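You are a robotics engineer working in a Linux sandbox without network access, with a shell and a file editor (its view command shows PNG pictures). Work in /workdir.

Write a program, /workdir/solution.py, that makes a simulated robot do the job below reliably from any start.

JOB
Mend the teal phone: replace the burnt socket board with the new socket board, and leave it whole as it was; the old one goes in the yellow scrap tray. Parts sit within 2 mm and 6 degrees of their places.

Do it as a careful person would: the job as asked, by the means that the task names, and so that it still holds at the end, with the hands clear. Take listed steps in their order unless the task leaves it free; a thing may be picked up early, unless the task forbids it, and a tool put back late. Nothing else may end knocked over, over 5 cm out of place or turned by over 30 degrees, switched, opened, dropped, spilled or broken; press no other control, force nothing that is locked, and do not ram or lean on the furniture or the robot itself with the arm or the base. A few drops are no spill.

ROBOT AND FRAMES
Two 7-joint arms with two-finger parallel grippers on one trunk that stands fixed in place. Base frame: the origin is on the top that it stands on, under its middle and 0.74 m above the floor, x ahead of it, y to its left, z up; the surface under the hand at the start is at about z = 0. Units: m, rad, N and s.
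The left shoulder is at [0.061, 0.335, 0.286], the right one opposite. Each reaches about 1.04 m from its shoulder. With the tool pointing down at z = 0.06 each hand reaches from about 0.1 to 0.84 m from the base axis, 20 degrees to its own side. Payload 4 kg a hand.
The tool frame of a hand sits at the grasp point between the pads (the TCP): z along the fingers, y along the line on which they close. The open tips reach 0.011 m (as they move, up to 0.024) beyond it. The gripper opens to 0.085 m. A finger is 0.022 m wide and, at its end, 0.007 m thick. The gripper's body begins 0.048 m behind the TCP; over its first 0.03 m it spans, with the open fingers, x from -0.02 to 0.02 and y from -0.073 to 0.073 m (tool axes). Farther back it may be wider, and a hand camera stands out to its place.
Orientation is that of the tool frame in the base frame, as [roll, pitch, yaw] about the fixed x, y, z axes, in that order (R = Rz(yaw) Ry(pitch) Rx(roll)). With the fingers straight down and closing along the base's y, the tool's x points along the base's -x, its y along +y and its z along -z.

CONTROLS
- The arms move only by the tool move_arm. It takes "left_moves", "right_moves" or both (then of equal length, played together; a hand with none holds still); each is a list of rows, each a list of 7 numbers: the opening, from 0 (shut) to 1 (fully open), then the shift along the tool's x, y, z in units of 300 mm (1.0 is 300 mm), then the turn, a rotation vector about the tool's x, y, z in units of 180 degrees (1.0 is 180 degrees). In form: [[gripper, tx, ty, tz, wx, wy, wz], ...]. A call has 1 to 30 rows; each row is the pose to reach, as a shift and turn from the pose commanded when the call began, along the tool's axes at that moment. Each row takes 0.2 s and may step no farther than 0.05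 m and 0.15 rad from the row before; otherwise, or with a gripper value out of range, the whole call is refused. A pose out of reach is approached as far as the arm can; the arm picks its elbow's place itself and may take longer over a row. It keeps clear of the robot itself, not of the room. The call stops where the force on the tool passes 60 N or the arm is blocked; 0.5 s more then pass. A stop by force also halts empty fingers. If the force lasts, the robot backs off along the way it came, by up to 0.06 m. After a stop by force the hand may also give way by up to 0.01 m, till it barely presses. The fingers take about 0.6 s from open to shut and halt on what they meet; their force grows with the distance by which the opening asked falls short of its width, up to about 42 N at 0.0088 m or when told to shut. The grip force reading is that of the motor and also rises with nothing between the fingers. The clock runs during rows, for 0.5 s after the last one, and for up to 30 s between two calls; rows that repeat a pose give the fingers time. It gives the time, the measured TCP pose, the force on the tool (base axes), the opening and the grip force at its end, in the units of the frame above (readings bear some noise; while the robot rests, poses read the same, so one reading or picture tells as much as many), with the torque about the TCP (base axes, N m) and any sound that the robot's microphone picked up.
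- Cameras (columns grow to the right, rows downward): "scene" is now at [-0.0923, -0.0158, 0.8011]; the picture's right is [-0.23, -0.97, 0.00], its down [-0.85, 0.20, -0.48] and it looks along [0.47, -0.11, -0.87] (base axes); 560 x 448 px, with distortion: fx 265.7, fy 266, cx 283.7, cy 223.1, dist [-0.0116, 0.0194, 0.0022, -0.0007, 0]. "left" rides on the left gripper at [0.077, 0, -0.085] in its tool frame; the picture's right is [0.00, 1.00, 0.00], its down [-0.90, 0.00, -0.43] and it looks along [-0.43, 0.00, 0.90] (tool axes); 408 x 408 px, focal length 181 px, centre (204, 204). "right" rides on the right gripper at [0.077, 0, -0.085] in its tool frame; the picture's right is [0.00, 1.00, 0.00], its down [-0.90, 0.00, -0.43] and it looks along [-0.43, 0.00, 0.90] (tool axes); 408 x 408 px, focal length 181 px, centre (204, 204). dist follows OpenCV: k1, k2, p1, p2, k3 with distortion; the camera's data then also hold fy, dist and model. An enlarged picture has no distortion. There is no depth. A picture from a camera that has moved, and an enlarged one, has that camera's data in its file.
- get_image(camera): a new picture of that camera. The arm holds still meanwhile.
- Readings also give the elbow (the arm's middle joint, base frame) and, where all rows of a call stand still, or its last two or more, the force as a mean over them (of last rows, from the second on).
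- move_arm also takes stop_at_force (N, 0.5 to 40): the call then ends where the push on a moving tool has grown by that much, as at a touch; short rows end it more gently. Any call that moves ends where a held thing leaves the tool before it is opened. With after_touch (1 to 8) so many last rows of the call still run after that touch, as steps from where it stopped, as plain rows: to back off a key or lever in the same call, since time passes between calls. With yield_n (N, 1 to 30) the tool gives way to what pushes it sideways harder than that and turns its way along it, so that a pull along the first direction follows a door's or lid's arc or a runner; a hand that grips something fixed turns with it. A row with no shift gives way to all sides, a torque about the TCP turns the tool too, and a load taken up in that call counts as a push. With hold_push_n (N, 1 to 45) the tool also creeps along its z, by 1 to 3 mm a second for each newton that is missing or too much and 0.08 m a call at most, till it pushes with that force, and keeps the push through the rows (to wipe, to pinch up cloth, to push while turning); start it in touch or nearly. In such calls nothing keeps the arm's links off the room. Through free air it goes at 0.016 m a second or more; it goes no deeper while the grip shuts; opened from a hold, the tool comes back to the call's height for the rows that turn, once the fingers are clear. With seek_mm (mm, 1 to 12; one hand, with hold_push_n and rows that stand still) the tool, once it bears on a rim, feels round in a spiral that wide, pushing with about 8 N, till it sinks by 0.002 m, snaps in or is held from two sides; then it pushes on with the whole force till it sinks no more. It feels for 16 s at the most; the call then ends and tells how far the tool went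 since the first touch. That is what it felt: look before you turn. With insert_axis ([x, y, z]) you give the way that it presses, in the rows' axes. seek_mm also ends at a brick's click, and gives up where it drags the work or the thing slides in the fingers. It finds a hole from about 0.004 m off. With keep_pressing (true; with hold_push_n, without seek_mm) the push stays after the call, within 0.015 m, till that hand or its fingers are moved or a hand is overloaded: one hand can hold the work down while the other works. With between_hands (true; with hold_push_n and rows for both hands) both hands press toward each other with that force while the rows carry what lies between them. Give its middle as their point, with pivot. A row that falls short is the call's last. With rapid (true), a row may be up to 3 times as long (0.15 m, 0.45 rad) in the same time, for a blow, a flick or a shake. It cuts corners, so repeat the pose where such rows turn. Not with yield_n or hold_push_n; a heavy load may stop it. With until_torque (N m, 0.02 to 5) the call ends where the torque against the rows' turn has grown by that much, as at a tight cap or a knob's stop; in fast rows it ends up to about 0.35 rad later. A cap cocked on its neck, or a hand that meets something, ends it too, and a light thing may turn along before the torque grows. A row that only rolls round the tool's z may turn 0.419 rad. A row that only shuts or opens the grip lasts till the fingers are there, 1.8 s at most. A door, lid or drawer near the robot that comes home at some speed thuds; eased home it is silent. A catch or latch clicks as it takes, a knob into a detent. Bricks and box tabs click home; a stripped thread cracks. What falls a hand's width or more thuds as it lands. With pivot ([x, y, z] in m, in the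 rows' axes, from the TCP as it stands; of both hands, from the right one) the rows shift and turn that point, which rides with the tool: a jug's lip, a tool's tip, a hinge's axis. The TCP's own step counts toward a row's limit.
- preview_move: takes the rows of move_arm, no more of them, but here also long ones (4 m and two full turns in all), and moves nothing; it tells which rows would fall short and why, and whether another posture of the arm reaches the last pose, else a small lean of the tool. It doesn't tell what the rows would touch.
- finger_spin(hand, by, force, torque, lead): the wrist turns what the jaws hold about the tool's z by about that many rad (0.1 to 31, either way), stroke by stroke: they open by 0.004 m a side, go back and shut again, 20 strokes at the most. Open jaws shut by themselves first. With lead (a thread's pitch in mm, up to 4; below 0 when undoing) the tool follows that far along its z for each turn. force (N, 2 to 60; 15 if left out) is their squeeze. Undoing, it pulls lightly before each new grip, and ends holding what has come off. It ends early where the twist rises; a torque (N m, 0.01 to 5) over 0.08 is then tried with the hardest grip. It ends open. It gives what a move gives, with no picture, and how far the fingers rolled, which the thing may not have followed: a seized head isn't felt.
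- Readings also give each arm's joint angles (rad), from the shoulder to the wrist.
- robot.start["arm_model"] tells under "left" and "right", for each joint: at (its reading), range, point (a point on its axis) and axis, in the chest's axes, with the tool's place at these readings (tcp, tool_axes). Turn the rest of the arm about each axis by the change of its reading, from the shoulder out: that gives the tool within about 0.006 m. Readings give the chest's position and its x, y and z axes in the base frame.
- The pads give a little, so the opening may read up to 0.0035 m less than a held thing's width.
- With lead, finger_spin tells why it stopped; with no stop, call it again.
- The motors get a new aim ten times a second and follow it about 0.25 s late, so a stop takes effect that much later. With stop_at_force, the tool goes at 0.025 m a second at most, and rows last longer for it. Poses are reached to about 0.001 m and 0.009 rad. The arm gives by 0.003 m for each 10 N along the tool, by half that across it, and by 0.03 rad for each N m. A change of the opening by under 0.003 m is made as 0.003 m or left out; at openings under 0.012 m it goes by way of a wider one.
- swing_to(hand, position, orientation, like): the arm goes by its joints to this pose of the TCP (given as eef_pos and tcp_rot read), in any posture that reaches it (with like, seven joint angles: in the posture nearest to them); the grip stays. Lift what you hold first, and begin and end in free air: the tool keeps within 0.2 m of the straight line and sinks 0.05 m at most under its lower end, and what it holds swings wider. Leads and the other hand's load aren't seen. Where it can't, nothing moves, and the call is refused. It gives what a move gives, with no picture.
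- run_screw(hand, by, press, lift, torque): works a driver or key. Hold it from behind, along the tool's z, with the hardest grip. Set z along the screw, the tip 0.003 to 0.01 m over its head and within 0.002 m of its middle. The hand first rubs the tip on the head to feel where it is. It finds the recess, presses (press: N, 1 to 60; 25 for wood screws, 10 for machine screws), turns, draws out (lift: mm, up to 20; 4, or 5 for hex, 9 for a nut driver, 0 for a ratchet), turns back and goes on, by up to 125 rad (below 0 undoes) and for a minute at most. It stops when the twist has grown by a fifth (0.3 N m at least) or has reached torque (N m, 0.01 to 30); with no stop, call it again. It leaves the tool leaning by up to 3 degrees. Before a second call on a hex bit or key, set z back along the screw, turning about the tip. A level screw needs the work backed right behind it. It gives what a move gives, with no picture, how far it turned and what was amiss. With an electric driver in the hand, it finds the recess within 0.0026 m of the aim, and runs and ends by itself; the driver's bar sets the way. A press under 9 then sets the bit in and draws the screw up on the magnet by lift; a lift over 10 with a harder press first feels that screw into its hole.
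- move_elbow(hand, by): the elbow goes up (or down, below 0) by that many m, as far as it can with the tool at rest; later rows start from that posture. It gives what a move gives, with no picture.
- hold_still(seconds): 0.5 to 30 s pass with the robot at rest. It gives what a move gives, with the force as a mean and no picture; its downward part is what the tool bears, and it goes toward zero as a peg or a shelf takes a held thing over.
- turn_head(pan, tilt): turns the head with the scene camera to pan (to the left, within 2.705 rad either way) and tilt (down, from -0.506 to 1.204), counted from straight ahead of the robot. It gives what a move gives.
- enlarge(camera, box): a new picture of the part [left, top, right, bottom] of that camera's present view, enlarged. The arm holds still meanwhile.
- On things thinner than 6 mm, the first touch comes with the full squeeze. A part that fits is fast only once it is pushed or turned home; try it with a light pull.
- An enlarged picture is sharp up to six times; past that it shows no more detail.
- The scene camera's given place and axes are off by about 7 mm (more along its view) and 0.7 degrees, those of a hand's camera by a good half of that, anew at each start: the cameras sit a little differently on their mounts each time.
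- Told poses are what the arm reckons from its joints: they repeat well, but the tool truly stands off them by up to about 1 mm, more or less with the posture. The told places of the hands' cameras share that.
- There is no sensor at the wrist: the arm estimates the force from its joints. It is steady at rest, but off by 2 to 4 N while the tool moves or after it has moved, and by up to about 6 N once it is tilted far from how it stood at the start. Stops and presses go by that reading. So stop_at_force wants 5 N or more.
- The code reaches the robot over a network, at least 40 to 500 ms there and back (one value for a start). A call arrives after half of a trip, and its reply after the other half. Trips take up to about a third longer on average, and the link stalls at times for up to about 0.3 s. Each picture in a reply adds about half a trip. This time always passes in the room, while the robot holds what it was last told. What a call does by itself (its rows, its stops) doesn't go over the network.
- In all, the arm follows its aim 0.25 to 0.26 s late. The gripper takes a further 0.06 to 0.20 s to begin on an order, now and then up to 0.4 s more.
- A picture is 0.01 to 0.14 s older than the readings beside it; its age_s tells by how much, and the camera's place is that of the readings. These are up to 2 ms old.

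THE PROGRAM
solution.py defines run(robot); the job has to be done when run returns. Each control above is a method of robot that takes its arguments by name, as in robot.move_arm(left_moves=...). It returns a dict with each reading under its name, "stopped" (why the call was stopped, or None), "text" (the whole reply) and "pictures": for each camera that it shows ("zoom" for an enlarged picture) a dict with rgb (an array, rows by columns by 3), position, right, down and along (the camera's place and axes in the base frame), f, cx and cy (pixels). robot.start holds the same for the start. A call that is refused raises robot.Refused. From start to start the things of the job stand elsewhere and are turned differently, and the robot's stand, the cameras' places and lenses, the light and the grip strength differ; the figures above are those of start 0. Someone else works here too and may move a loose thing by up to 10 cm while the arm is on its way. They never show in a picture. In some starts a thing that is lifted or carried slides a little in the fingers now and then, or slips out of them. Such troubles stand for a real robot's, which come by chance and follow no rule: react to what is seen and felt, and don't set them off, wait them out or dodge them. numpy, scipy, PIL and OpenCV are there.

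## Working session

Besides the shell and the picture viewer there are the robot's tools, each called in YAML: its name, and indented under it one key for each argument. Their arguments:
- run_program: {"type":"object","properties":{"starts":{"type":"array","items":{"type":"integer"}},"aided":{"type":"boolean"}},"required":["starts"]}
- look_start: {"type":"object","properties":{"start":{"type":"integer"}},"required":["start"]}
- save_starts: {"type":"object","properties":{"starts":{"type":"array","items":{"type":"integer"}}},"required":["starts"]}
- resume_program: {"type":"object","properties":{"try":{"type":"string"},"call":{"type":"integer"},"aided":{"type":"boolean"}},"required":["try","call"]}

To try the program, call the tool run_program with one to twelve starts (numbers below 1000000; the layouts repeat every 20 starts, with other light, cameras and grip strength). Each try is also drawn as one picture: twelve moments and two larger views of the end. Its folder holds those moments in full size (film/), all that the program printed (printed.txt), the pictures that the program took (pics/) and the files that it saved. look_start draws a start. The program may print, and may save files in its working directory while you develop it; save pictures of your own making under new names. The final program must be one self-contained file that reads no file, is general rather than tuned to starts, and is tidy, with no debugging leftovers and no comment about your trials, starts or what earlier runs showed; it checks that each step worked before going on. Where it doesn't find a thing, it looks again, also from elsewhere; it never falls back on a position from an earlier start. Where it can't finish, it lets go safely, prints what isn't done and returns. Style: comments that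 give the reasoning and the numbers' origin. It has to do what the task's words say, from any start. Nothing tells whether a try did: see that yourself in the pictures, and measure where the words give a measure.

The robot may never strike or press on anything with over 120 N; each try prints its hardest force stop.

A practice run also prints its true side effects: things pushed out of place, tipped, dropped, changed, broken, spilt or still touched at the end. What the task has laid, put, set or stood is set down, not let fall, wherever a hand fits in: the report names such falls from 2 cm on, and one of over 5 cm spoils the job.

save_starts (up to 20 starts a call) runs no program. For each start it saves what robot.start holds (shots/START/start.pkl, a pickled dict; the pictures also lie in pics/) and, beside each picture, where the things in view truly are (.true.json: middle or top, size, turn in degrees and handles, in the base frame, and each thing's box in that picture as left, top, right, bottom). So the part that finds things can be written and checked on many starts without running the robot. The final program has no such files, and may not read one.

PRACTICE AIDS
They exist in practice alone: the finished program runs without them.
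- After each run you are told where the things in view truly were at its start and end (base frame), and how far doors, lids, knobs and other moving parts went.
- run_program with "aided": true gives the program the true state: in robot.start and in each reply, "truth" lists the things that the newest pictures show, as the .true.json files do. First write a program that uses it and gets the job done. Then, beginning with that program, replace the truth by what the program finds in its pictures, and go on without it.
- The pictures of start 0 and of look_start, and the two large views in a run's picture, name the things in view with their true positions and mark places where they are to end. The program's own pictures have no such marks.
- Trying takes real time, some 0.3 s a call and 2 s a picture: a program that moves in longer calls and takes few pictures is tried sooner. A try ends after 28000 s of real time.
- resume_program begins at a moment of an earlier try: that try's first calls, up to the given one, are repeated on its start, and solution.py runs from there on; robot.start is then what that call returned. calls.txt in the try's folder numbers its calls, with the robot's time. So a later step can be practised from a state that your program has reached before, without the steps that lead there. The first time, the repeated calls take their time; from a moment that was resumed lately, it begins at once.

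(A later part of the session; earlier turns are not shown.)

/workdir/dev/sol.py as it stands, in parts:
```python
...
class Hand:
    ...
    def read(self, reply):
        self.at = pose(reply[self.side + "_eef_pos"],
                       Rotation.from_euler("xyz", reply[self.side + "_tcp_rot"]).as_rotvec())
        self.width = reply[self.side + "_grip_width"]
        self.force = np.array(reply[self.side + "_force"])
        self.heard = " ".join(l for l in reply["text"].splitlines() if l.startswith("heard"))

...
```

```bash
cd /workdir; sed -n 900,1450p dev/sol.py
```

```text
    def recognise(self, part, near):
        """The part's pose around a place, whichever way up and however tilted; or None."""
        best = max(self.matches(part, near), key=itemgetter(0), default=None)
        if best is None:
            return None
        if np.linalg.norm(best[1][:2, 3] - near[:2, 3]) > 0.6 * BOUNCE:
            # At the rim of the view, its true face may have been cut off.
            best = max([best, *self.matches(part, best[1])], key=itemgetter(0))
        _, T, part.face = best
        return T

    def guesses(self, part):
        """Yields where the part may be: where it was, around there, then anywhere."""
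        if part.pose is not None:
            if not part.astray:
                yield part.pose
            part.parked = False
            yield self.recognise(part, part.pose)
        # From afar the two boards look alike.
        ruled_out = [self.burnt.pose] if part is self.new else []
        for lookout in LOOKOUTS:
            views = self.overlook(*lookout)
            for _ in range(2):
                place = self.scan(views, part, part.size[2] + SUPPORTS, ruled_out)
                if place is None:
                    break
                yield self.recognise(part, place)
                ruled_out.append(place)
        if part is self.speaker:
            # From afar it can't be told from the holder.
            for x in (-0.04, 0.04):
                yield self.recognise(part, self.phone @ flat(x, 0, 0))

    def spot(self, part, guess):
        """Looks from 30 mm above the grip. Sets the part's pose and gives the view, or None."""
        height = max((guess @ part.grip)[2, 3] + 0.03, EMPTY_HEIGHT)
        self.hand.travel(in_reach(flat(*guess[:2, 3], height, facing(yaw_of(guess))) @ DOWN), part.opening)
        view = self.look(self.box_around(guess[:3, 3], part.radius + 0.018))
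        sight = self.sight(view, part.face, guess)
        # End for end, three quarters of a part's edges still fit, so both ways are
        # weighed; only the burnt board's way doesn't matter.
        starts = [search(*sight, guess[:3, 3], 0.012, part.yaws(yaw_of(guess) + turn, 10 * DEG), 0.7 * MM)[1]
                  for turn in ([0] if part is self.burnt else [0, np.pi])]
        T, share = max((fit([sight], start, (3, 3, 3, 5, 5, 4)) for start in [guess, *starts]),
                       key=itemgetter(1))
        if share < GOOD_FIT:
            return None
        part.pose, part.astray = T, False
        if part is not self.back and self.in_seat(part, 5 * MM, 5 * MM, 10 * DEG):
            self.check_phone(view)
        if self.on_parts_board(part):
            self.parts_board = levelled(T)
        return view

    def find(self, part):
        """Ends above the part, with its pose fresh from the view that it gives."""
        for guess in self.guesses(part):
            view = None if guess is None else self.spot(part, guess)
            if view is not None:
                return view
        raise Setback(f"the {part.name} isn't to be seen")

    def find_tray(self):
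        for lookout in LOOKOUTS:
            self.tray.pose = self.scan(self.overlook(*lookout), self.tray, [TRAY_RIM])
            if self.tray.pose is not None:
                return
        raise Stuck("the scrap tray isn't to be seen")

    def check_phone(self, view):
        """Takes the open phone's pose anew, since the arm's own reckoning drifts by up to 1 mm."""
        T, share = fit([(view, OPEN_PHONE)], self.phone, (1, 1, 0.5, 0.02, 0.02, 0.3))
        if share > GOOD_FIT:
            self.phone = levelled(T)

    def settle(self, part, view):
        """Makes the part's pose exact where it lies level, and on a support of known height.

        One picture tells a small part's height only to a millimetre or so.
        """
        bench = self.phone[2, 3] - PHONE_TOP
        if tilt_of(part.pose) > 4 * DEG:
            part.pose = raised(part.pose, max(bench - part.corners(part.pose)[:, 2].min(), 0))
            return
        heights = bench + part.size[2] + np.array([0.0, PEDESTAL])
        if self.in_seat(part, 4 * MM, 4 * MM, 8 * DEG):
            heights = np.array([(self.phone @ part.seat)[2, 3]])
        z = heights[abs(heights - part.pose[2, 3]).argmin()]
        part.pose = levelled(part.pose)
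        if abs(z - part.pose[2, 3]) < 2 * MM:
            part.pose, _ = fit([self.sight(view, part.face, part.pose)], at_height(part.pose, z),
                               (2, 2, 0.2, 0.05, 0.05, 2))

    # ------------------------------------------------------------ how a part lies

    def in_seat(self, part, aside, above, angle):
        off = inverse(self.phone @ part.seat) @ part.pose
        return (part.face is part.faces[0] and np.linalg.norm(off[:2, 3]) < aside
                and off[2, 3] < above and np.linalg.norm(turn_of(off)) < angle)

    def is_home(self, part):
        return part.fitted and self.in_seat(part, 1.5 * MM, 1.4 * MM, 4 * DEG)

    def on_mat(self, part):
        return (part.pose[2, 3] < part.size[2] + 3.5 * MM and tilt_of(part.pose) < 5 * DEG
                and not overlap(part.corners(part.pose), carry(self.phone, PLATE)))

    def on_parts_board(self, part):
        return (part is self.new and tilt_of(part.pose) < 3 * DEG
                and abs(part.pose[2, 3] - part.size[2] - PEDESTAL) < 2.5 * MM)

    def in_tray(self, part):
        return part.face is BOARD_ON_YELLOW and part.pose[2, 3] < TRAY_RIM - 8 * MM

    # ------------------------------------------------------------ getting ready

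    def get_ready(self):
        """Gives the arms roomy postures, moves the left one aside and balances the colours."""
        for hand in (self.left, self.hand):
            # The hands start just above a leaflet, which leans away from them.
            hand.shift((-0.03, 0, 0.35 - hand.at[2, 3]))
        self.left.swing(LEFT_READY, LEFT_POSTURE)
        self.left.move(LEFT_ASIDE)
        self.hand.swing(RIGHT_READY, RIGHT_POSTURE)
        self.hand.travel(flat(*LOOKOUTS[0], LOOKOUT_HEIGHT) @ DOWN, FULL_OPENING)
        rgb = self.picture()["rgb"]
        # The mat fills most of the picture's upper middle, so it is the median there.
        height, width = rgb.shape[:2]
        self.gain = MAT / np.median(rgb[:height * 2 // 5, width // 6:-width // 6], (0, 1))

    def map_bench(self):
        """Maps the mat, and notes where the phone, the tray and the new board roughly are."""
        heights = {self.back: PHONE_TOP, self.tray: TRAY_RIM, self.new: PEDESTAL + 3 * MM}
        for lookout in LOOKOUTS:
            views = self.overlook(*lookout)
            self.overview = self.overview or views[0]
            for thing, z in heights.items():
                if thing.pose is None:
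                    thing.pose = self.scan(views, thing, [z])
            if all(thing.pose is not None for thing in heights):
                break
        if self.back.pose is None:
            raise Stuck("the teal phone isn't to be seen")
        self.parts_board = self.new.pose
        self.draw_map()

    def draw_map(self):
        self.mat = Mat(self.overview)
        # The margins take in the holder and the parts board, and the lookout's slant.
        for thing, margin in ((self.back, 0.04), (self.tray, 0.025), (self.new, 0.045)):
            if thing.pose is not None:
                self.mat.paint(self.mat.tall, thing.corners(thing.pose, margin), 0)

    def calibrate(self):
        """Measures how the camera truly sits, from the fingers' outline against bare mat."""
        # The camera looks ahead at a slant, so the mat behind the pads lies farther on.
        backdrop, tried = block((-12, 95), (-42, 42)), []
        for _ in range(3):
            spot = self.mat.free_spot([backdrop], GRIPPER, YAWS, BENCH, ["right"], tried)
            if spot is None:
                break
            self.hand.travel(at_height(spot, EMPTY_HEIGHT) @ DOWN, 0.058)
            self.hand.lower(0.05, 0.01, 10)
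            pairs = []
            for opening in (0.058, 0.04, 0.024):
                self.hand.fingers(opening)
                picture = self.picture(self.box_around(self.hand.at[:3, 3], opening / 2 + 0.022))
                pads = finger_pads(self.hand.width).moved(inverse(told_camera(picture)) @ self.hand.at)
                pairs.append((View(picture, np.eye(4), self.gain), pads))
            # The camera's told place is off by about 4 mm and 0.4 degrees.
            T, share = fit(pairs, np.eye(4), (4, 4, 4, 0.4, 0.4, 0.4), (10, 8, 5, 3, 1.5, 0.8, 0.6))
            if share > GOOD_FIT:
                self.correction = inverse(T)
                self.overview.camera = self.overview.camera @ self.correction
                self.draw_map()
                return
            tried.append(carry(spot, backdrop / 4))
        raise Stuck("the fingers can't be made out in the hand camera")

    def find_phone(self):
        self.find(self.back)
        self.phone = levelled(self.back.pose)
        self.speaker.pose, self.burnt.pose = (self.phone @ p.seat for p in (self.speaker, self.burnt))

    # ------------------------------------------------------------ finding room

    def obstacles(self, part):
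        """The corners of the other things of the job, as they now lie."""
        bodies = [carry(self.phone, body) for body in HOLDER]
        if self.parts_board is not None:
            bodies += [carry(self.parts_board, body) for body in PARTS_BOARD]
        return bodies + [thing.corners(thing.pose, 1 * MM)
                         for thing in (self.back, self.speaker, self.burnt, self.new, self.tray)
                         if thing is not part and thing.pose is not None]

    def relief(self, part):
        """A function that tells how deep points lie in the bench or in anything but this part."""
        heights = np.float32(self.mat.tall) * SAFE_HEIGHT
        for corners in sorted(self.obstacles(part), key=lambda corners: corners[:, 2].max()):
            self.mat.paint(heights, corners, corners[:, 2].max())
        if self.tray.pose is not None:
            self.mat.paint(heights, self.tray.corners(self.tray.pose, -7 * MM), TRAY_FLOOR)
        return lambda points: heights[self.mat.cells(points[..., 0], points[..., 1])] - points[..., 2]

    def has_room(self, part, grip, depth):
        return tilt_of(grip.tool) < 40 * DEG and all(
            depth(carry(grip.tool, gripper_points(opening))).max() < grip.slack
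            for opening in grip.width + np.linspace(0, 2 * part.gap, 4))

    def way_out(self, part, depth):
        """The direction and the length of the shift that gives the planned grip the most room."""
        lying = at_height(levelled(part.pose), part.size[2])
        needed = np.vstack([carry(lying, grid(part.corners(np.eye(4), 2 * MM), 9)),
                            carry(workable(lying @ part.grip), gripper_points(part.opening))])
        ways = np.array([flat(0, 0, 0, yaw)[:3, 0] for yaw in np.arange(0, 360, 15) * DEG])
        lengths = np.arange(5, 36, 5) * MM
        depths = depth(needed + ways[:, None, None] * lengths[:, None, None])
        crowding = np.clip(depths - 1.5 * MM, 0, 0.02).sum(2)
        # Summed along each way, so that none leads across something else.
        best = crowding.sum(1).argmin()
        return ways[best], lengths[crowding[best].argmin()] + 4 * MM

    def wipe(self, part, depth):
        """Shifts the part toward more room with the shut fingers.

        They push it from behind if they fit there. Else they press on it as far back
        as they can and draw it along, since they grip it better than the mat does.
        """
        way, length = self.way_out(part, depth)
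        corners = part.corners(part.pose)
        rear, top = ((corners - part.pose[:3, 3]) @ way).min(), corners[:, 2].max()
        # The fingers' narrow sides lead, 11 mm ahead of the TCP, and so does the camera if it can.
        yaw = np.arctan2(-way[1], -way[0])
        for ahead in [rear - 13 * MM, *np.arange(rear - 3 * MM, 3 * MM, 2 * MM)]:
            x, y, _ = part.pose[:3, 3] + way * ahead
            tool = workable(flat(x, y, tip_reach(0), yaw) @ DOWN)
            behind = ahead < rear - 11 * MM
            if depth(carry(tool, gripper_points(0))).max() < top - (FIRM_EDGE if behind else 0):
                break
        hand = self.hand
        hand.travel(at_height(tool, EMPTY_HEIGHT), 0.0)
        hand.lower(tool[2, 3], 2 * MM, 6)
        if not behind:
            # The arm's give makes this a push of 6 N.
            hand.shift((0, 0, -2 * MM))
        # Sliding on over its far edge, the fingers could tip it up.
        length = min(length, 0.025)
        hand.shift(way * length, 3 * MM, stop_at_force=20)
        part.pose, part.astray = pose(way * length) @ part.pose, True

    # ------------------------------------------------------------ handling

    def take(self, part):
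        """Picks the part up, or else gives it room; tells whether it is held as planned."""
        grip = planned = part.planned_grip()
        if not (part.parked or self.on_parts_board(part) or self.in_seat(part, 5 * MM, 5 * MM, 10 * DEG)):
            depth = self.relief(part)
            grips = [g for g in [planned, *part.makeshift_grips()] if self.has_room(part, g, depth)]
            if part.misses < min(len(grips), 2):
                grip = grips[part.misses]
            else:
                part.wipes, part.misses = part.wipes + 1, 0
                # The map may be wrong, so every third time the planned grip is tried all the same.
                if part.wipes % 3:
                    self.wipe(part, depth)
                    return False
        part.parked, part.misses = False, part.misses + 1
        self.grasp(part, grip)
        if grip is planned:
            self.check_grip(part)
        self.hand.held, part.fitted, part.wipes, part.misses = part, False, 0, 0
        # The arm gives by 3 mm for 10 N, so 12 mm is a pull of up to 40 N on the catches.
        self.hand.shift((0, 0, 12 * MM), 1.5 * MM)
        return grip is planned

    def grasp(self, part, grip):
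        hand, tool = self.hand, grip.tool
        hand.travel(at_height(tool, max(EMPTY_HEIGHT, tool[2, 3] + 0.02)), grip.width + 2 * part.gap)
        if not hand.move(raised(tool, 7 * MM), 0.01, stop_at_force=10):
            raise Setback(f"the fingers didn't get down to the {part.name}")
        hand.move(raised(tool, 4 * MM), 2 * MM, stop_at_force=8)
        if hand.lower(tool[2, 3], 2 * MM, 7) > grip.slack:
            raise Setback(f"the fingers met something above the {part.name}")
        if not hand.squeeze(grip.width):
            raise Setback(f"the fingers missed the {part.name}")
        hand.hold = inverse(hand.at) @ part.pose

    def check_grip(self, part):
        """Measures how the part lies in the fingers; gives the view of what is around it."""
        hand = self.hand
        expected = hand.at @ hand.hold
        view = self.look(self.box_around(expected[:3, 3] - (0, 0, 4 * MM), part.radius + 0.018))
        sight = self.sight(view, part.face, expected)
        _, rough = search(*sight, expected[:3, 3], 0.012, [yaw_of(expected)], 0.7 * MM)
        # Flat pads fix y, roll and yaw; the part can only slide in x and z, and pitch.
        T, share = max((fit([sight], start, (3, 1, 0.6, 1, 2, 1))
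                        for start in (expected, rough)), key=itemgetter(1))
        if share < GOOD_FIT:
            raise Setback(f"the {part.name} isn't to be made out in the fingers")
        hand.hold = inverse(hand.at) @ T
        return view.without(part.corners(T))

    def park(self, part):
        """Lays the held part level on bare mat, where the planned grip can take it again."""
        hand = self.left if self.left.held else self.hand
        tool = inverse(hand.hold)
        tool = flat(0, 0, 0, -yaw_of(tool)) @ tool
        tool[:3, 3] = 0, 0, CARRY_HEIGHT
        lying = tool @ hand.hold
        hands = [np.eye(4), levelled(lying @ part.grip)]
        y = part.opening / 2 / MM + 10
        low = [part.corners(lying)] + [carry(T, block((-12, 12), (-y, y))) for T in hands]
        high = [carry(T, body) for T in hands for body in GRIPPER]
        yaws = [yaw for yaw in YAWS if abs(wrap(yaw + yaw_of(lying))) < MOST_YAW]
        taken = self.obstacles(part)
        for _ in range(4):
            spot = self.mat.free_spot(low, high, yaws, hand.at[:2, 3], {hand.side, "right"}, taken)
            if spot is None:
                break
            hand.travel(spot @ tool)
            if hand.set_down(0.0):
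                hand.let_go()
                part.parked = True
                return
            taken.append(carry(spot, low[0]))
        raise Setback(f"no place on the mat took the {part.name}")

    def over_tray(self):
        """The tool's pose over the tray's middle: closing along its length, or fit to lean."""
        x, y = self.tray.pose[:2, 3]
        away = np.array([x, y]) - SHOULDERS["right"]
        yaw = wrap(yaw_of(self.tray.pose), np.pi)
        if np.linalg.norm(away) < TOO_CLOSE:
            yaw = np.arctan2(away[1], away[0])
        return in_reach(flat(x, y, CARRY_HEIGHT, yaw) @ DOWN)

    def scrap(self, part):
        """Sets the held board down in the tray, which may have been moved meanwhile."""
        tray = self.tray
        for _ in range(4):
            self.hand.travel(self.over_tray())
            score, seen = search(self.look(), TRAY, tray.pose[:3, 3], 0.13, tray.yaws(), 1.5 * MM)
            if score < 0.4:
                tray.pose = None
                raise Setback("the scrap tray has gone from its place")
            moved, tray.pose = np.linalg.norm(seen[:2, 3] - tray.pose[:2, 3]), seen
            if moved < 0.01 and self.hand.set_down(TRAY_FLOOR):
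                self.hand.let_go()
                part.face = BOARD_ON_YELLOW
                return
        raise Setback("the burnt board didn't get down into the tray")

    def check_square(self, part):
        """A part goes into its seat only if it is held about as planned."""
        off = part.grip @ self.hand.hold
        if (abs(off[0, 3]) > max(4 * MM, part.size[0] / 8) or abs(off[2, 3]) > 3.5 * MM
                or np.linalg.norm(turn_of(off)) > 7 * DEG):
            raise Setback(f"the {part.name} sits askew in the fingers")

    def insert(self, part):
        """Lowers the held part into its seat and lets go of it."""
        hand = self.hand
        self.check_square(part)
        self.hand.travel(at_height(self.phone @ part.seat @ part.grip, CARRY_HEIGHT))
        # The pins take a board that is up to 1.2 mm off, so the retries step by 0.9 mm.
        for nudge in [(0, 0), (0, 0), (0.9, 0), (-0.9, 0), (0, 0.9), (0, -0.9)]:
            hand.move(raised(self.phone @ part.seat @ part.grip, 9 * MM), 0.01, stop_at_force=10)
            view = self.check_grip(part)
            self.check_square(part)
            if part is not self.back:
                self.check_phone(view)
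            lies = levelled(DOWN @ hand.hold)
            tool = self.phone @ part.seat @ flat(*np.multiply(nudge, MM), 0) @ inverse(lies) @ DOWN
            # The board's pins stand 3.7 mm high, so it is lined up just above them.
            hand.move(raised(tool, 5 * MM), 2 * MM, stop_at_force=8)
            hand.move(at_height(tool, hand.aim[2, 3] - 1 * MM), 2 * MM, stop_at_force=8)
            hand.lower(tool[2, 3] - 1.5 * MM, 1.2 * MM, 6)
            # Catches hold a part 1.2 mm up; on a rim or on the pins' points it stays 3 mm up.
            tips = hand.at[2, 3] - tip_reach(hand.width)
            if (hand.at[2, 3] - tool[2, 3] < (2.2 if part.thumb is not None else 1.5) * MM
                    or part is self.new and tips < self.phone[2, 3] - BODY_RIM + 0.8 * MM):
                hand.let_go()
                return
        raise Setback(f"the {part.name} doesn't go into its seat")

    def press_home(self, part):
        """Presses with the shut fingertips, since in the grip the part would slide first."""
        hand = self.hand
        if self.spot(part, part.pose) is None or not self.in_seat(part, 1.5 * MM, 2.6 * MM, 4 * DEG):
            raise Setback(f"the {part.name} doesn't lie in its seat")
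        touch = self.phone @ part.seat @ part.thumb
        self.hand.travel(at_height(touch, EMPTY_HEIGHT))
        hand.fingers(0.0)
        hand.move(raised(touch, 4 * MM), 0.01, stop_at_force=10)
        # The arm gives by 3 mm for 10 N; such catches take 45 N at the most.
        for depth in (3, 5.5, 8, 10.5, 13):
            hand.move(raised(touch, -depth * MM), 1.5 * MM)
            if "snap" in hand.heard:
                hand.move(raised(touch, 10 * MM), 0.005)
                return
        hand.move(raised(touch, 10 * MM), 0.005)
        raise Setback(f"the {part.name} didn't snap home")

    def fit_in(self, part):
        self.insert(part)
        if part.thumb is not None:
            self.press_home(part)
        part.fitted = True

    def turn_over(self, part):
        """Passes the held part to the left hand, which takes its other side and lays it down."""
        right, left = self.hand, self.left
        right.travel(RIGHT_READY)
        right.move(OFFER)
        # The hands point at each other and close crosswise. Each arm may be 1 mm
        # off, so the left fingertips go 3 mm past the part.
        width = part.size[0]
        tool = right.at @ pose(right.hold[:3, 3] + (0, 0, tip_reach(width) - 3 * MM),
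                               np.array([1, -1, 0]) * np.pi / np.sqrt(2))
        clear = tool @ pose((0, 0, -0.08))
        left.travel(clear, width + 14 * MM)
        try:
            left.move(tool @ pose((0, 0, -0.015)), 0.02)
            left.move(tool, 3 * MM, stop_at_force=12)
            if left.squeeze(width):
                upright = right.at @ right.hold @ pose((0, 0, -part.size[2]), (0, np.pi, 0))
                right.let_go()
                left.held, left.hold, part.face = part, inverse(left.at) @ upright, part.faces[0]
            else:
                left.fingers(width + 14 * MM)
            left.move(clear, 0.02)
            left.move(LEFT_READY)
            self.withdraw(left)
        finally:
            left.move(LEFT_READY)
            left.move(LEFT_ASIDE)
            right.move(RIGHT_READY)
        self.withdraw(right)

    def withdraw(self, hand):
        """Frees the hand without dropping anything, and lifts it clear."""
        try:
            if hand.held:
                self.park(hand.held)
        except Setback:
            pass
        if hand.held:
            part, hand.held = hand.held, None
            hand.lower(0.02, 2 * MM, 6)
            part.pose = levelled(hand.at @ hand.hold)
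        if hand.at[2, 3] < CARRY_HEIGHT - 5 * MM:
            hand.fingers(min(max(hand.opening, hand.width + 6 * MM), FULL_OPENING))
        hand.shift((0, 0, max(EMPTY_HEIGHT - hand.at[2, 3], 0)), 0.01)

    def bring(self, part, put, is_there):
        """Takes the part from wherever it is and puts it away, till it is seen to be there."""
        for _ in range(20):
            try:
                if part is self.burnt and self.tray.pose is None:
                    self.find_tray()
                view = self.find(part)
                if is_there(part):
                    return
                self.settle(part, view)
                as_planned = self.take(part)
                if not self.hand.held:
                    continue
                if put != self.fit_in:
                    put(part)
                elif not as_planned:
                    self.park(part)
                elif part.face is not part.faces[0]:
                    self.turn_over(part)
                else:
                    self.fit_in(part)
            except Setback as setback:
                print(f"Trying again: {setback}.")
                self.withdraw(self.hand)
                if isinstance(setback, Cramped):
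                    self.hand.shift((0, 0, max(0.2 - self.hand.at[2, 3], 0)))
                    self.hand.move(RIGHT_READY)
                    self.hand.swing(RIGHT_READY, RIGHT_POSTURE)
        raise Stuck(f"the {part.name} couldn't be brought to its place")


def run(robot):
    job = Job(robot)
    steps = [("get the arms ready", job.get_ready),
             ("map the bench", job.map_bench),
             ("measure the hand camera", job.calibrate),
             ("find the phone", job.find_phone),
             ("take the back off", lambda: job.bring(job.back, job.park, job.on_mat)),
             ("take the loudspeaker out", lambda: job.bring(job.speaker, job.park, job.on_mat)),
             ("put the burnt board in the tray", lambda: job.bring(job.burnt, job.scrap, job.in_tray)),
             ("set the new board on its pins", lambda: job.bring(job.new, job.fit_in, job.is_home)),
             ("snap the loudspeaker in", lambda: job.bring(job.speaker, job.fit_in, job.is_home)),
             ("snap the back on", lambda: job.bring(job.back, job.fit_in, job.is_home))]
    try:
        while steps:
            steps[0][1]()
            steps.pop(0)
        print("The phone is mended.")
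    except (Setback, Stuck, robot.Refused) as trouble:
        print(f"Stopped: {trouble}. Not done: {'; '.join(name for name, _ in steps)}.")
        job.withdraw(job.hand)
    job.hand.shift((0, 0, max(0.18 - job.hand.at[2, 3], 0)))
```

```bash
cd /workdir; cat dev/hook.py; cat dev/e_drop.py; cat dev/ev.sh; ls; ls runs 2>/dev/null | tail -20; cat /tmp/o3a.txt
```

```text
# ======== DEV HOOK
import pickle as _pk, time as _time, sys as _sys
np.set_printoptions(precision=2, suppress=True, linewidth=220)
_LOG = open('log.txt', 'w')
def _log(*a): print(*a, file=_LOG, flush=True)
def _six(T): return np.r_[T[:3, 3] / MM, turn_of(T) / DEG]
def _who(n=2):
    f = _sys._getframe(n); names = []
    while f and len(names) < 3:
        if f.f_code.co_name not in ('move', 'shift', '<genexpr>', '<listcomp>', '<lambda>', 'w', 'picture', 'look'): names.append(f.f_code.co_name)
        f = f.f_back
    return '<'.join(names)
class _Robot:
    def __init__(s, r): s._r = r; s.start = r.start; s.Refused = r.Refused; s.n = 0; s.pics = []
    def __getattr__(s, name):
        fn = getattr(s._r, name)
        def w(**k):
            r = fn(**k); s.n += 1
            extra = [l[:170] for l in r['text'].split('\n') if 'reach' in l or not l.startswith(('left', 'right', 'chest', 'head pan', 'time', 'stops so far'))]
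            if name in ('move_arm', 'swing_to'):
                sd = 'left' if 'left_moves' in k or k.get('hand') == 'left' else 'right'
                if name == 'swing_to' or sd == 'left' or 'out of reach' in r['text']: extra = [sd, r[sd + '_joint angles'], r[sd + '_elbow']] + extra
                R = Rotation.from_euler('xyz', r[sd + '_tcp_rot']).as_matrix() @ DOWN[:3, :3]
                _log(s.n, 't%.0f' % r['time'], _who(), np.array(r[sd + '_eef_pos']) * 1000, np.degrees(Rotation.from_matrix(R).as_rotvec()).round(1), 'F', np.array(r[sd + '_force']), 'w%.1f' % (r[sd + '_grip_width'] * 1000), 'g%.0f' % r[sd + '_gripper_force'], *extra)
            else:
                _log(s.n, 'PIC', _who(), k.get('box'))
                for t in r.get('truth', []):
                    if 'centre' in t and any(w in t['name'] for w in ('socket', 'phone', 'speaker', 'tray')): _log('      truth', t['name'], t['centre'], t['yaw'], t['tilt'])
            return r
        return w
_fit = fit
def fit(pairs, start, spread, *a):
    T, q = _fit(pairs, start, spread, *a)
    if 'matches' not in _who(): _log('    fit', _who(), 'q%.2f' % q, _six(T), 'd', _six(inverse(start) @ T))
    return T, q
_search = search
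def search(*a):
    s, T = _search(*a)
    if 'matches' not in _who(): _log('    search', _who(), '%.2f' % s, _six(T))
    return s, T
_look = Job.look
_PICS = []
def look(self, box=None):
    v = _look(self, box)
    _PICS.append(dict(n=self.robot.n, who=_who(), rgb=np.clip(v.rgb, 0, 255).astype(np.uint8), clear=v.clear > 0, camera=v.camera, f=v.f, centre=v.centre, at=self.hand.at, width=self.hand.width, phone=self.phone))
    return v
Job.look = look
_grip = Job.check_grip
def check_grip(self, part):
    try: return _grip(self, part)
    finally: _log('    hold off nominal', _six(part.grip @ self.hand.hold))
Job.check_grip = check_grip
_withdraw = Job.withdraw
def withdraw(self, hand):
    _log('!!!!', _sys.exc_info()[1] or 'TURN OVER'); _withdraw(self, hand)
Job.withdraw = withdraw
_recognise = Job.recognise
def recognise(self, part, near, **k):
    T = _recognise(self, part, near, **k); _log('    RECOG', part.name, part.faces.index(part.face), None if T is None else _six(T)); return T
Job.recognise = recognise
_wipe = Job.wipe
def wipe(self, part, depth):
    p = part.pose; _log('!!!! WIPE', part.name, _six(p)); _wipe(self, part, depth); _log('!!!!   by', (part.pose - p)[:2, 3] / MM, 'tips at %.0f' % ((self.hand.at[2, 3] - tip_reach(0)) / MM), self.hand.force)
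Job.wipe = wipe
_grasp = Job.grasp
def grasp(self, part, grip):
    if not np.allclose(grip.tool, part.planned_grip().tool): _log('!!!! MAKESHIFT', part.name, _six(part.pose).round(), 'grip', _six(inverse(part.pose) @ grip.tool @ DOWN).round(), grip.width)
    _grasp(self, part, grip)
Job.grasp = grasp
_init = Job.__init__
_JOBS = []
def __init__(self, robot):
    _init(self, robot); _JOBS.append(self)
Job.__init__ = __init__
_run = run
def run(robot):
    try: _run(_Robot(robot))
    finally: _dump()
def _dump():
    _pk.dump(_PICS, open('views.pkl', 'wb')); j = _JOBS[0]
    _pk.dump(dict(correction=j.correction, gain=j.gain, mount=j.mount, phone=j.phone, mat=j.mat and vars(j.mat)), open('state.pkl', 'wb'))

# ==== experiment: lets go of the carried part at a random row, once per carry
_RNG = []
_plan = dict(rows=None)
_bring = Job.bring
def bring(self, part, put, is_there):
    if not _RNG: _RNG.append(np.random.default_rng(int(abs(self.whole['position'][0] * 1e7)) % 100003 + SEED))
    _plan['rows'] = _RNG[0].uniform(0.005, 0.13 if part is not self.new else 0.19) if _RNG[0].random() < CHANCE.get(part.name, 0) else None
    _log('==== BRING', part.name, put.__name__, _plan)
    _bring(self, part, put, is_there)
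Job.bring = bring
_getattr = _Robot.__getattr__
def _ga(s, name):
    w = _getattr(s, name)
    if name != 'move_arm': return w
    def mv(**k):
        j = _JOBS[0] if _JOBS else None
        if j and j.hand.held and 'right_moves' in k and _plan['rows'] is not None:
            rows = k['right_moves']; d = np.linalg.norm(rows[-1][1:4]) * 0.3
            if d > _plan['rows']:
                n = max(1, int(np.ceil(len(rows) * _plan['rows'] / d))); f = _plan['rows'] / d * len(rows) / n
                rows = [[r[0], *(np.array(r[1:]) * f).tolist()] for r in rows[:n]]
                _plan['rows'] = None
                w(**{**k, 'right_moves': rows})
                w(right_moves=[[(j.hand.gripped + 0.004) / 0.085, 0, 0, 0, 0, 0, 0]] * 2)
                r = w(right_moves=[[rows[0][0], 0, 0, 0, 0, 0, 0]]); r['stopped'] = 'emulated'
                t = [t for t in s._r.get_image(camera='right')['truth'] if 'centre' in t and j.hand.held.name.split()[0] in t['name']]
                _log('==== DROP', j.hand.held.name, 'at', j.hand.at[:3, 3].round(3), np.array(r['right_eef_pos']) * 1000, [(x['centre'], x['yaw'], x['tilt']) for x in t])
                return r
            _plan['rows'] -= d
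        return w(**k)
    return mv
_Robot.__getattr__ = _ga
SEED = 0
CHANCE = {'phone back': 1, 'loudspeaker': 1, 'burnt board': 1, 'new board': 1}
#!/bin/bash
# ev.sh run [from-pattern] : events
grep -n '!!!!\|====\|RECOG' runs/$1/log.txt | grep -v BRING | sed 's/np.float64//g; s/  */ /g' | cut -c1-${W:-150}
dev
pics
runs
shots
solution.py
start0
031_start17
031_start2
031_start6
031_start8
032_start1
032_start11
032_start15
032_start2
032_start6
032_start8
033_start12
033_start14
033_start19
033_start3
033_start8
033_start9
034_start1
034_start14
034_start17
034_start4
```

```bash
cd /workdir; cat dev/sol.py dev/hook.py dev/e_drop.py > solution.py; python -c "import ast;ast.parse(open('solution.py').read())"
```

```text
(no output)
```

run_program:
  starts: [8,19,5,16]
  aided: true

```text
start 8: the program ran to its end; ended at 506 s after 349 calls; force stops 0; side effects: none; picture: runs/035_start8/film.png
truly, at the start (base frame, m): new socket board middle [0.28, 0.093, 0.015], turned -83.0 degrees; teal phone back middle [0.324, -0.09, 0.031], turned -90.0 degrees; yellow scrap tray top [0.147, -0.094, 0.004], turned -107.0 degrees; leaflet middle [0.566, -0.181, 0.133], turned -89.0 degrees; purple round cell middle [0.354, 0.191, 0.037], turned -90.0 degrees; purple round cell middle [0.354, 0.223, 0.037], turned -90.0 degrees; blue metal sleeve middle [0.431, 0.235, 0.043], turned -90.0 degrees; small parts board middle [0.28, 0.093, 0.007], turned -83.0 degrees; purple round cell middle [0.354, 0.255, 0.037], turned -90.0 degrees; orange dust cap middle [0.284, 0.17, 0.005], turned -90.0 degrees; purple round cell middle [0.354, 0.287, 0.037], turned -90.0 degrees; orange dust cap middle [0.229, 0.17, 0.005], turned -90.0 degrees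; black cell holder middle [0.354, 0.255, 0.008], turned -90.0 degrees; purple round cell middle [0.354, 0.319, 0.037], turned -90.0 degrees; pencil middle [0.649, 0.186, 0.089], turned -9.0 degrees; white cell spacer middle [0.284, 0.275, 0.011], turned -90.0 degrees
truly, at the end (base frame, m): new socket board middle [0.273, -0.09, 0.03], turned -90.0 degrees; teal phone back middle [0.324, -0.09, 0.031], turned -90.0 degrees; burnt socket board middle [0.132, -0.115, 0.006], turned 41.0 degrees; yellow scrap tray top [0.139, -0.092, 0.004], turned -107.0 degrees; yellow scrap tray middle [0.139, -0.092, 0.011], turned -107.0 degrees; small parts board middle [0.28, 0.093, 0.007], turned -83.0 degrees; leaflet middle [0.566, -0.181, 0.133], turned -89.0 degrees; orange dust cap middle [0.284, 0.17, 0.005], turned -90.0 degrees; purple round cell middle [0.354, 0.191, 0.037], turned -90.0 degrees; purple round cell middle [0.354, 0.319, 0.037], turned -90.0 degrees; orange dust cap middle [0.229, 0.17, 0.005], turned -90.0 degrees; purple round cell middle [0.354, 0.287, 0.037], turned -90.0 degrees; purple round cell middle [0.354, 0.223, 0.037], turned -90.0 degrees; purple round cell middle [0.354, 0.255, 0.037], turned -90.0 degrees; steel assembly stand middle [0.314, 0.45, 0.009], turned -90.0 degrees; blue metal sleeve middle [0.431, 0.235, 0.043], turned -90.0 degrees
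Trying again: the phone back slipped out of the fingers.
Trying again: the loudspeaker slipped out of the fingers.
Trying again: the burnt board slipped out of the fingers.
Trying again: the burnt board slipped out of the fingers.
Trying again: the new board slipped out of the fingers.
Trying again: the fingers missed the new board.
Trying again: the loudspeaker slipped out of the fingers.
Trying again: the phone back slipped out of the fingers.
The phone is mended.

start 19: the program ran to its end; ended at 603 s after 361 calls; force stops 0; side effects: none; picture: runs/035_start19/film.png
truly, at the start (base frame, m): new socket board middle [0.289, 0.086, 0.015], turned -127.0 degrees; teal phone back middle [0.274, -0.04, 0.031], turned -90.0 degrees; yellow scrap tray top [0.227, -0.24, 0.004], turned -110.0 degrees; pencil middle [0.599, 0.236, 0.089], turned -9.0 degrees; leaflet middle [0.528, -0.132, 0.133], turned -103.0 degrees; pen middle [0.613, 0.208, 0.075], turned 49.0 degrees; pen middle [0.639, 0.204, 0.075], turned 111.0 degrees; blue metal sleeve middle [0.381, 0.285, 0.043], turned -90.0 degrees; pencil middle [0.662, 0.225, 0.089], turned 170.0 degrees; marker pen middle [0.627, 0.247, 0.072], turned 37.0 degrees; purple round cell middle [0.304, 0.241, 0.037], turned -90.0 degrees; yellow scrap tray middle [0.227, -0.24, 0.011], turned -110.0 degrees; purple round cell middle [0.304, 0.273, 0.037], turned -90.0 degrees; pot of pens middle [0.63, 0.231, 0.049], turned -70.0 degrees; small parts board middle [0.289, 0.086, 0.007], turned -127.0 degrees; purple round cell middle [0.304, 0.305, 0.037], turned -90.0 degrees
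truly, at the end (base frame, m): new socket board middle [0.223, -0.04, 0.03], turned -90.0 degrees; teal phone back middle [0.274, -0.04, 0.031], turned -90.0 degrees; burnt socket board middle [0.223, -0.248, 0.006], turned -62.0 degrees; yellow scrap tray top [0.227, -0.24, 0.004], turned -110.0 degrees; small parts board middle [0.298, 0.096, 0.007], turned -138.0 degrees; yellow scrap tray middle [0.227, -0.24, 0.011], turned -110.0 degrees; leaflet middle [0.528, -0.132, 0.133], turned -103.0 degrees; orange dust cap middle [0.234, 0.22, 0.005], turned -90.0 degrees; purple round cell middle [0.304, 0.241, 0.037], turned -90.0 degrees; purple round cell middle [0.304, 0.369, 0.037], turned -90.0 degrees; purple round cell middle [0.304, 0.337, 0.037], turned -90.0 degrees; orange dust cap middle [0.179, 0.22, 0.005], turned -90.0 degrees; blue metal sleeve middle [0.381, 0.285, 0.043], turned -90.0 degrees; purple round cell middle [0.304, 0.305, 0.037], turned -90.0 degrees; purple round cell middle [0.304, 0.273, 0.037], turned -90.0 degrees; leaflet middle [0.548, 0.5, 0.133], turned -90.0 degrees
Trying again: the phone back slipped out of the fingers.
Trying again: the loudspeaker slipped out of the fingers.
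Trying again: the burnt board slipped out of the fingers.
Trying again: the new board slipped out of the fingers.
Trying again: the fingers met something above the new board.
Trying again: the loudspeaker slipped out of the fingers.
Trying again: the phone back slipped out of the fingers.
The phone is mended.

start 5: the program ran to its end; ended at 630 s after 471 calls; force stops 0; side effects: none; picture: runs/035_start5/film.png
truly, at the start (base frame, m): new socket board middle [0.178, 0.097, 0.015], turned -105.0 degrees; teal phone back middle [0.274, -0.04, 0.031], turned -90.0 degrees; yellow scrap tray top [0.287, -0.18, 0.004], turned -65.0 degrees; leaflet middle [0.485, -0.099, 0.133], turned -92.0 degrees; pencil middle [0.599, 0.236, 0.089], turned -9.0 degrees; pen middle [0.613, 0.208, 0.075], turned 49.0 degrees; pen middle [0.639, 0.204, 0.075], turned 111.0 degrees; blue metal sleeve middle [0.381, 0.285, 0.043], turned -90.0 degrees; purple round cell middle [0.304, 0.241, 0.037], turned -90.0 degrees; marker pen middle [0.627, 0.247, 0.072], turned 37.0 degrees; pencil middle [0.662, 0.225, 0.089], turned 170.0 degrees; pen middle [0.649, 0.252, 0.075], turned -132.0 degrees; yellow scrap tray middle [0.287, -0.18, 0.011], turned -65.0 degrees; purple round cell middle [0.304, 0.273, 0.037], turned -90.0 degrees; pot of pens middle [0.63, 0.231, 0.049], turned -70.0 degrees; purple round cell middle [0.304, 0.305, 0.037], turned -90.0 degrees
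truly, at the end (base frame, m): loudspeaker module middle [0.232, -0.04, 0.03], turned -89.0 degrees; teal phone back middle [0.303, 0.1, 0.004], turned -90.0 degrees; burnt socket board middle [0.292, -0.176, 0.006], turned 116.0 degrees; yellow scrap tray top [0.287, -0.18, 0.004], turned -65.0 degrees; purple round cell middle [0.304, 0.241, 0.037], turned -90.0 degrees; small parts board middle [0.178, 0.097, 0.007], turned -105.0 degrees; orange dust cap middle [0.234, 0.22, 0.005], turned -90.0 degrees; purple round cell middle [0.304, 0.273, 0.037], turned -90.0 degrees; blue metal sleeve middle [0.381, 0.285, 0.043], turned -90.0 degrees; orange dust cap middle [0.179, 0.22, 0.005], turned -90.0 degrees; purple round cell middle [0.304, 0.305, 0.037], turned -90.0 degrees; black cell holder middle [0.304, 0.305, 0.008], turned -90.0 degrees; purple round cell middle [0.304, 0.337, 0.037], turned -90.0 degrees; leaflet middle [0.485, -0.099, 0.133], turned -92.0 degrees; white cell spacer middle [0.234, 0.325, 0.011], turned -90.0 degrees; purple round cell middle [0.304, 0.369, 0.037], turned -90.0 degrees
Trying again: the phone back slipped out of the fingers.
Trying again: the loudspeaker slipped out of the fingers.
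Trying again: the burnt board slipped out of the fingers.
Trying again: the new board slipped out of the fingers.
Trying again: the loudspeaker slipped out of the fingers.
Trying again: the phone back slipped out of the fingers.
Trying again: the phone back isn't to be made out in the fingers.
Trying again: the phone back isn't to be made out in the fingers.
Trying again: the phone back isn't to be made out in the fingers.
Trying again: the phone back isn't to be made out in the fingers.
Trying again: the phone back isn't to be made out in the fingers.
Trying again: the phone back isn't to be made out in the fingers.
Trying again: the phone back isn't to be made out in the fingers.
Trying again: the phone back isn't to be made out in the fingers.
Trying again: the phone back isn't to be made out in the fingers.
Trying again: the phone back isn't to be made out in the fingers.
Stopped: the phone back couldn't be brought to its place. Not done: snap the back on.

start 16: the program ran to its end; ended at 413 s after 303 calls; force stops 0; side effects: none; picture: runs/035_start16/film.png
truly, at the start (base frame, m): new socket board middle [0.173, 0.088, 0.015], turned -73.0 degrees; teal phone back middle [0.274, -0.04, 0.031], turned -90.0 degrees; yellow scrap tray top [0.192, -0.215, 0.004], turned -113.0 degrees; pencil middle [0.599, 0.236, 0.089], turned -9.0 degrees; pen middle [0.613, 0.208, 0.075], turned 49.0 degrees; pen middle [0.639, 0.204, 0.075], turned 111.0 degrees; leaflet middle [0.475, -0.091, 0.133], turned -92.0 degrees; pencil middle [0.662, 0.225, 0.089], turned 170.0 degrees; marker pen middle [0.627, 0.247, 0.072], turned 37.0 degrees; pen middle [0.649, 0.252, 0.075], turned -132.0 degrees; pot of pens middle [0.63, 0.231, 0.049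], turned -70.0 degrees; blue metal sleeve middle [0.381, 0.285, 0.043], turned -90.0 degrees; purple round cell middle [0.304, 0.241, 0.037], turned -90.0 degrees; purple round cell middle [0.304, 0.273, 0.037], turned -90.0 degrees; yellow scrap tray middle [0.192, -0.215, 0.011], turned -113.0 degrees; purple round cell middle [0.304, 0.305, 0.037], turned -90.0 degrees
truly, at the end (base frame, m): teal phone back middle [0.274, -0.04, 0.031], turned -90.0 degrees; burnt socket board middle [0.181, -0.225, 0.006], turned -48.0 degrees; yellow scrap tray top [0.192, -0.215, 0.004], turned -113.0 degrees; leaflet middle [0.475, -0.091, 0.133], turned -92.0 degrees; small parts board middle [0.173, 0.088, 0.007], turned -73.0 degrees; yellow scrap tray middle [0.192, -0.215, 0.011], turned -113.0 degrees; orange dust cap middle [0.234, 0.22, 0.005], turned -90.0 degrees; purple round cell middle [0.304, 0.241, 0.037], turned -90.0 degrees; purple round cell middle [0.304, 0.369, 0.037], turned -90.0 degrees; purple round cell middle [0.304, 0.337, 0.037], turned -90.0 degrees; orange dust cap middle [0.179, 0.22, 0.005], turned -90.0 degrees; blue metal sleeve middle [0.381, 0.285, 0.043], turned -90.0 degrees; purple round cell middle [0.304, 0.305, 0.037], turned -90.0 degrees; purple round cell middle [0.304, 0.273, 0.037], turned -90.0 degrees; leaflet middle [0.548, 0.5, 0.133], turned -90.0 degrees; black cell holder middle [0.304, 0.305, 0.008], turned -90.0 degrees
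Trying again: the phone back slipped out of the fingers.
Trying again: the loudspeaker slipped out of the fingers.
Trying again: the burnt board slipped out of the fingers.
Trying again: the fingers missed the burnt board.
Trying again: the new board slipped out of the fingers.
Trying again: the loudspeaker slipped out of the fingers.
Trying again: the phone back slipped out of the fingers.
The phone is mended.
```

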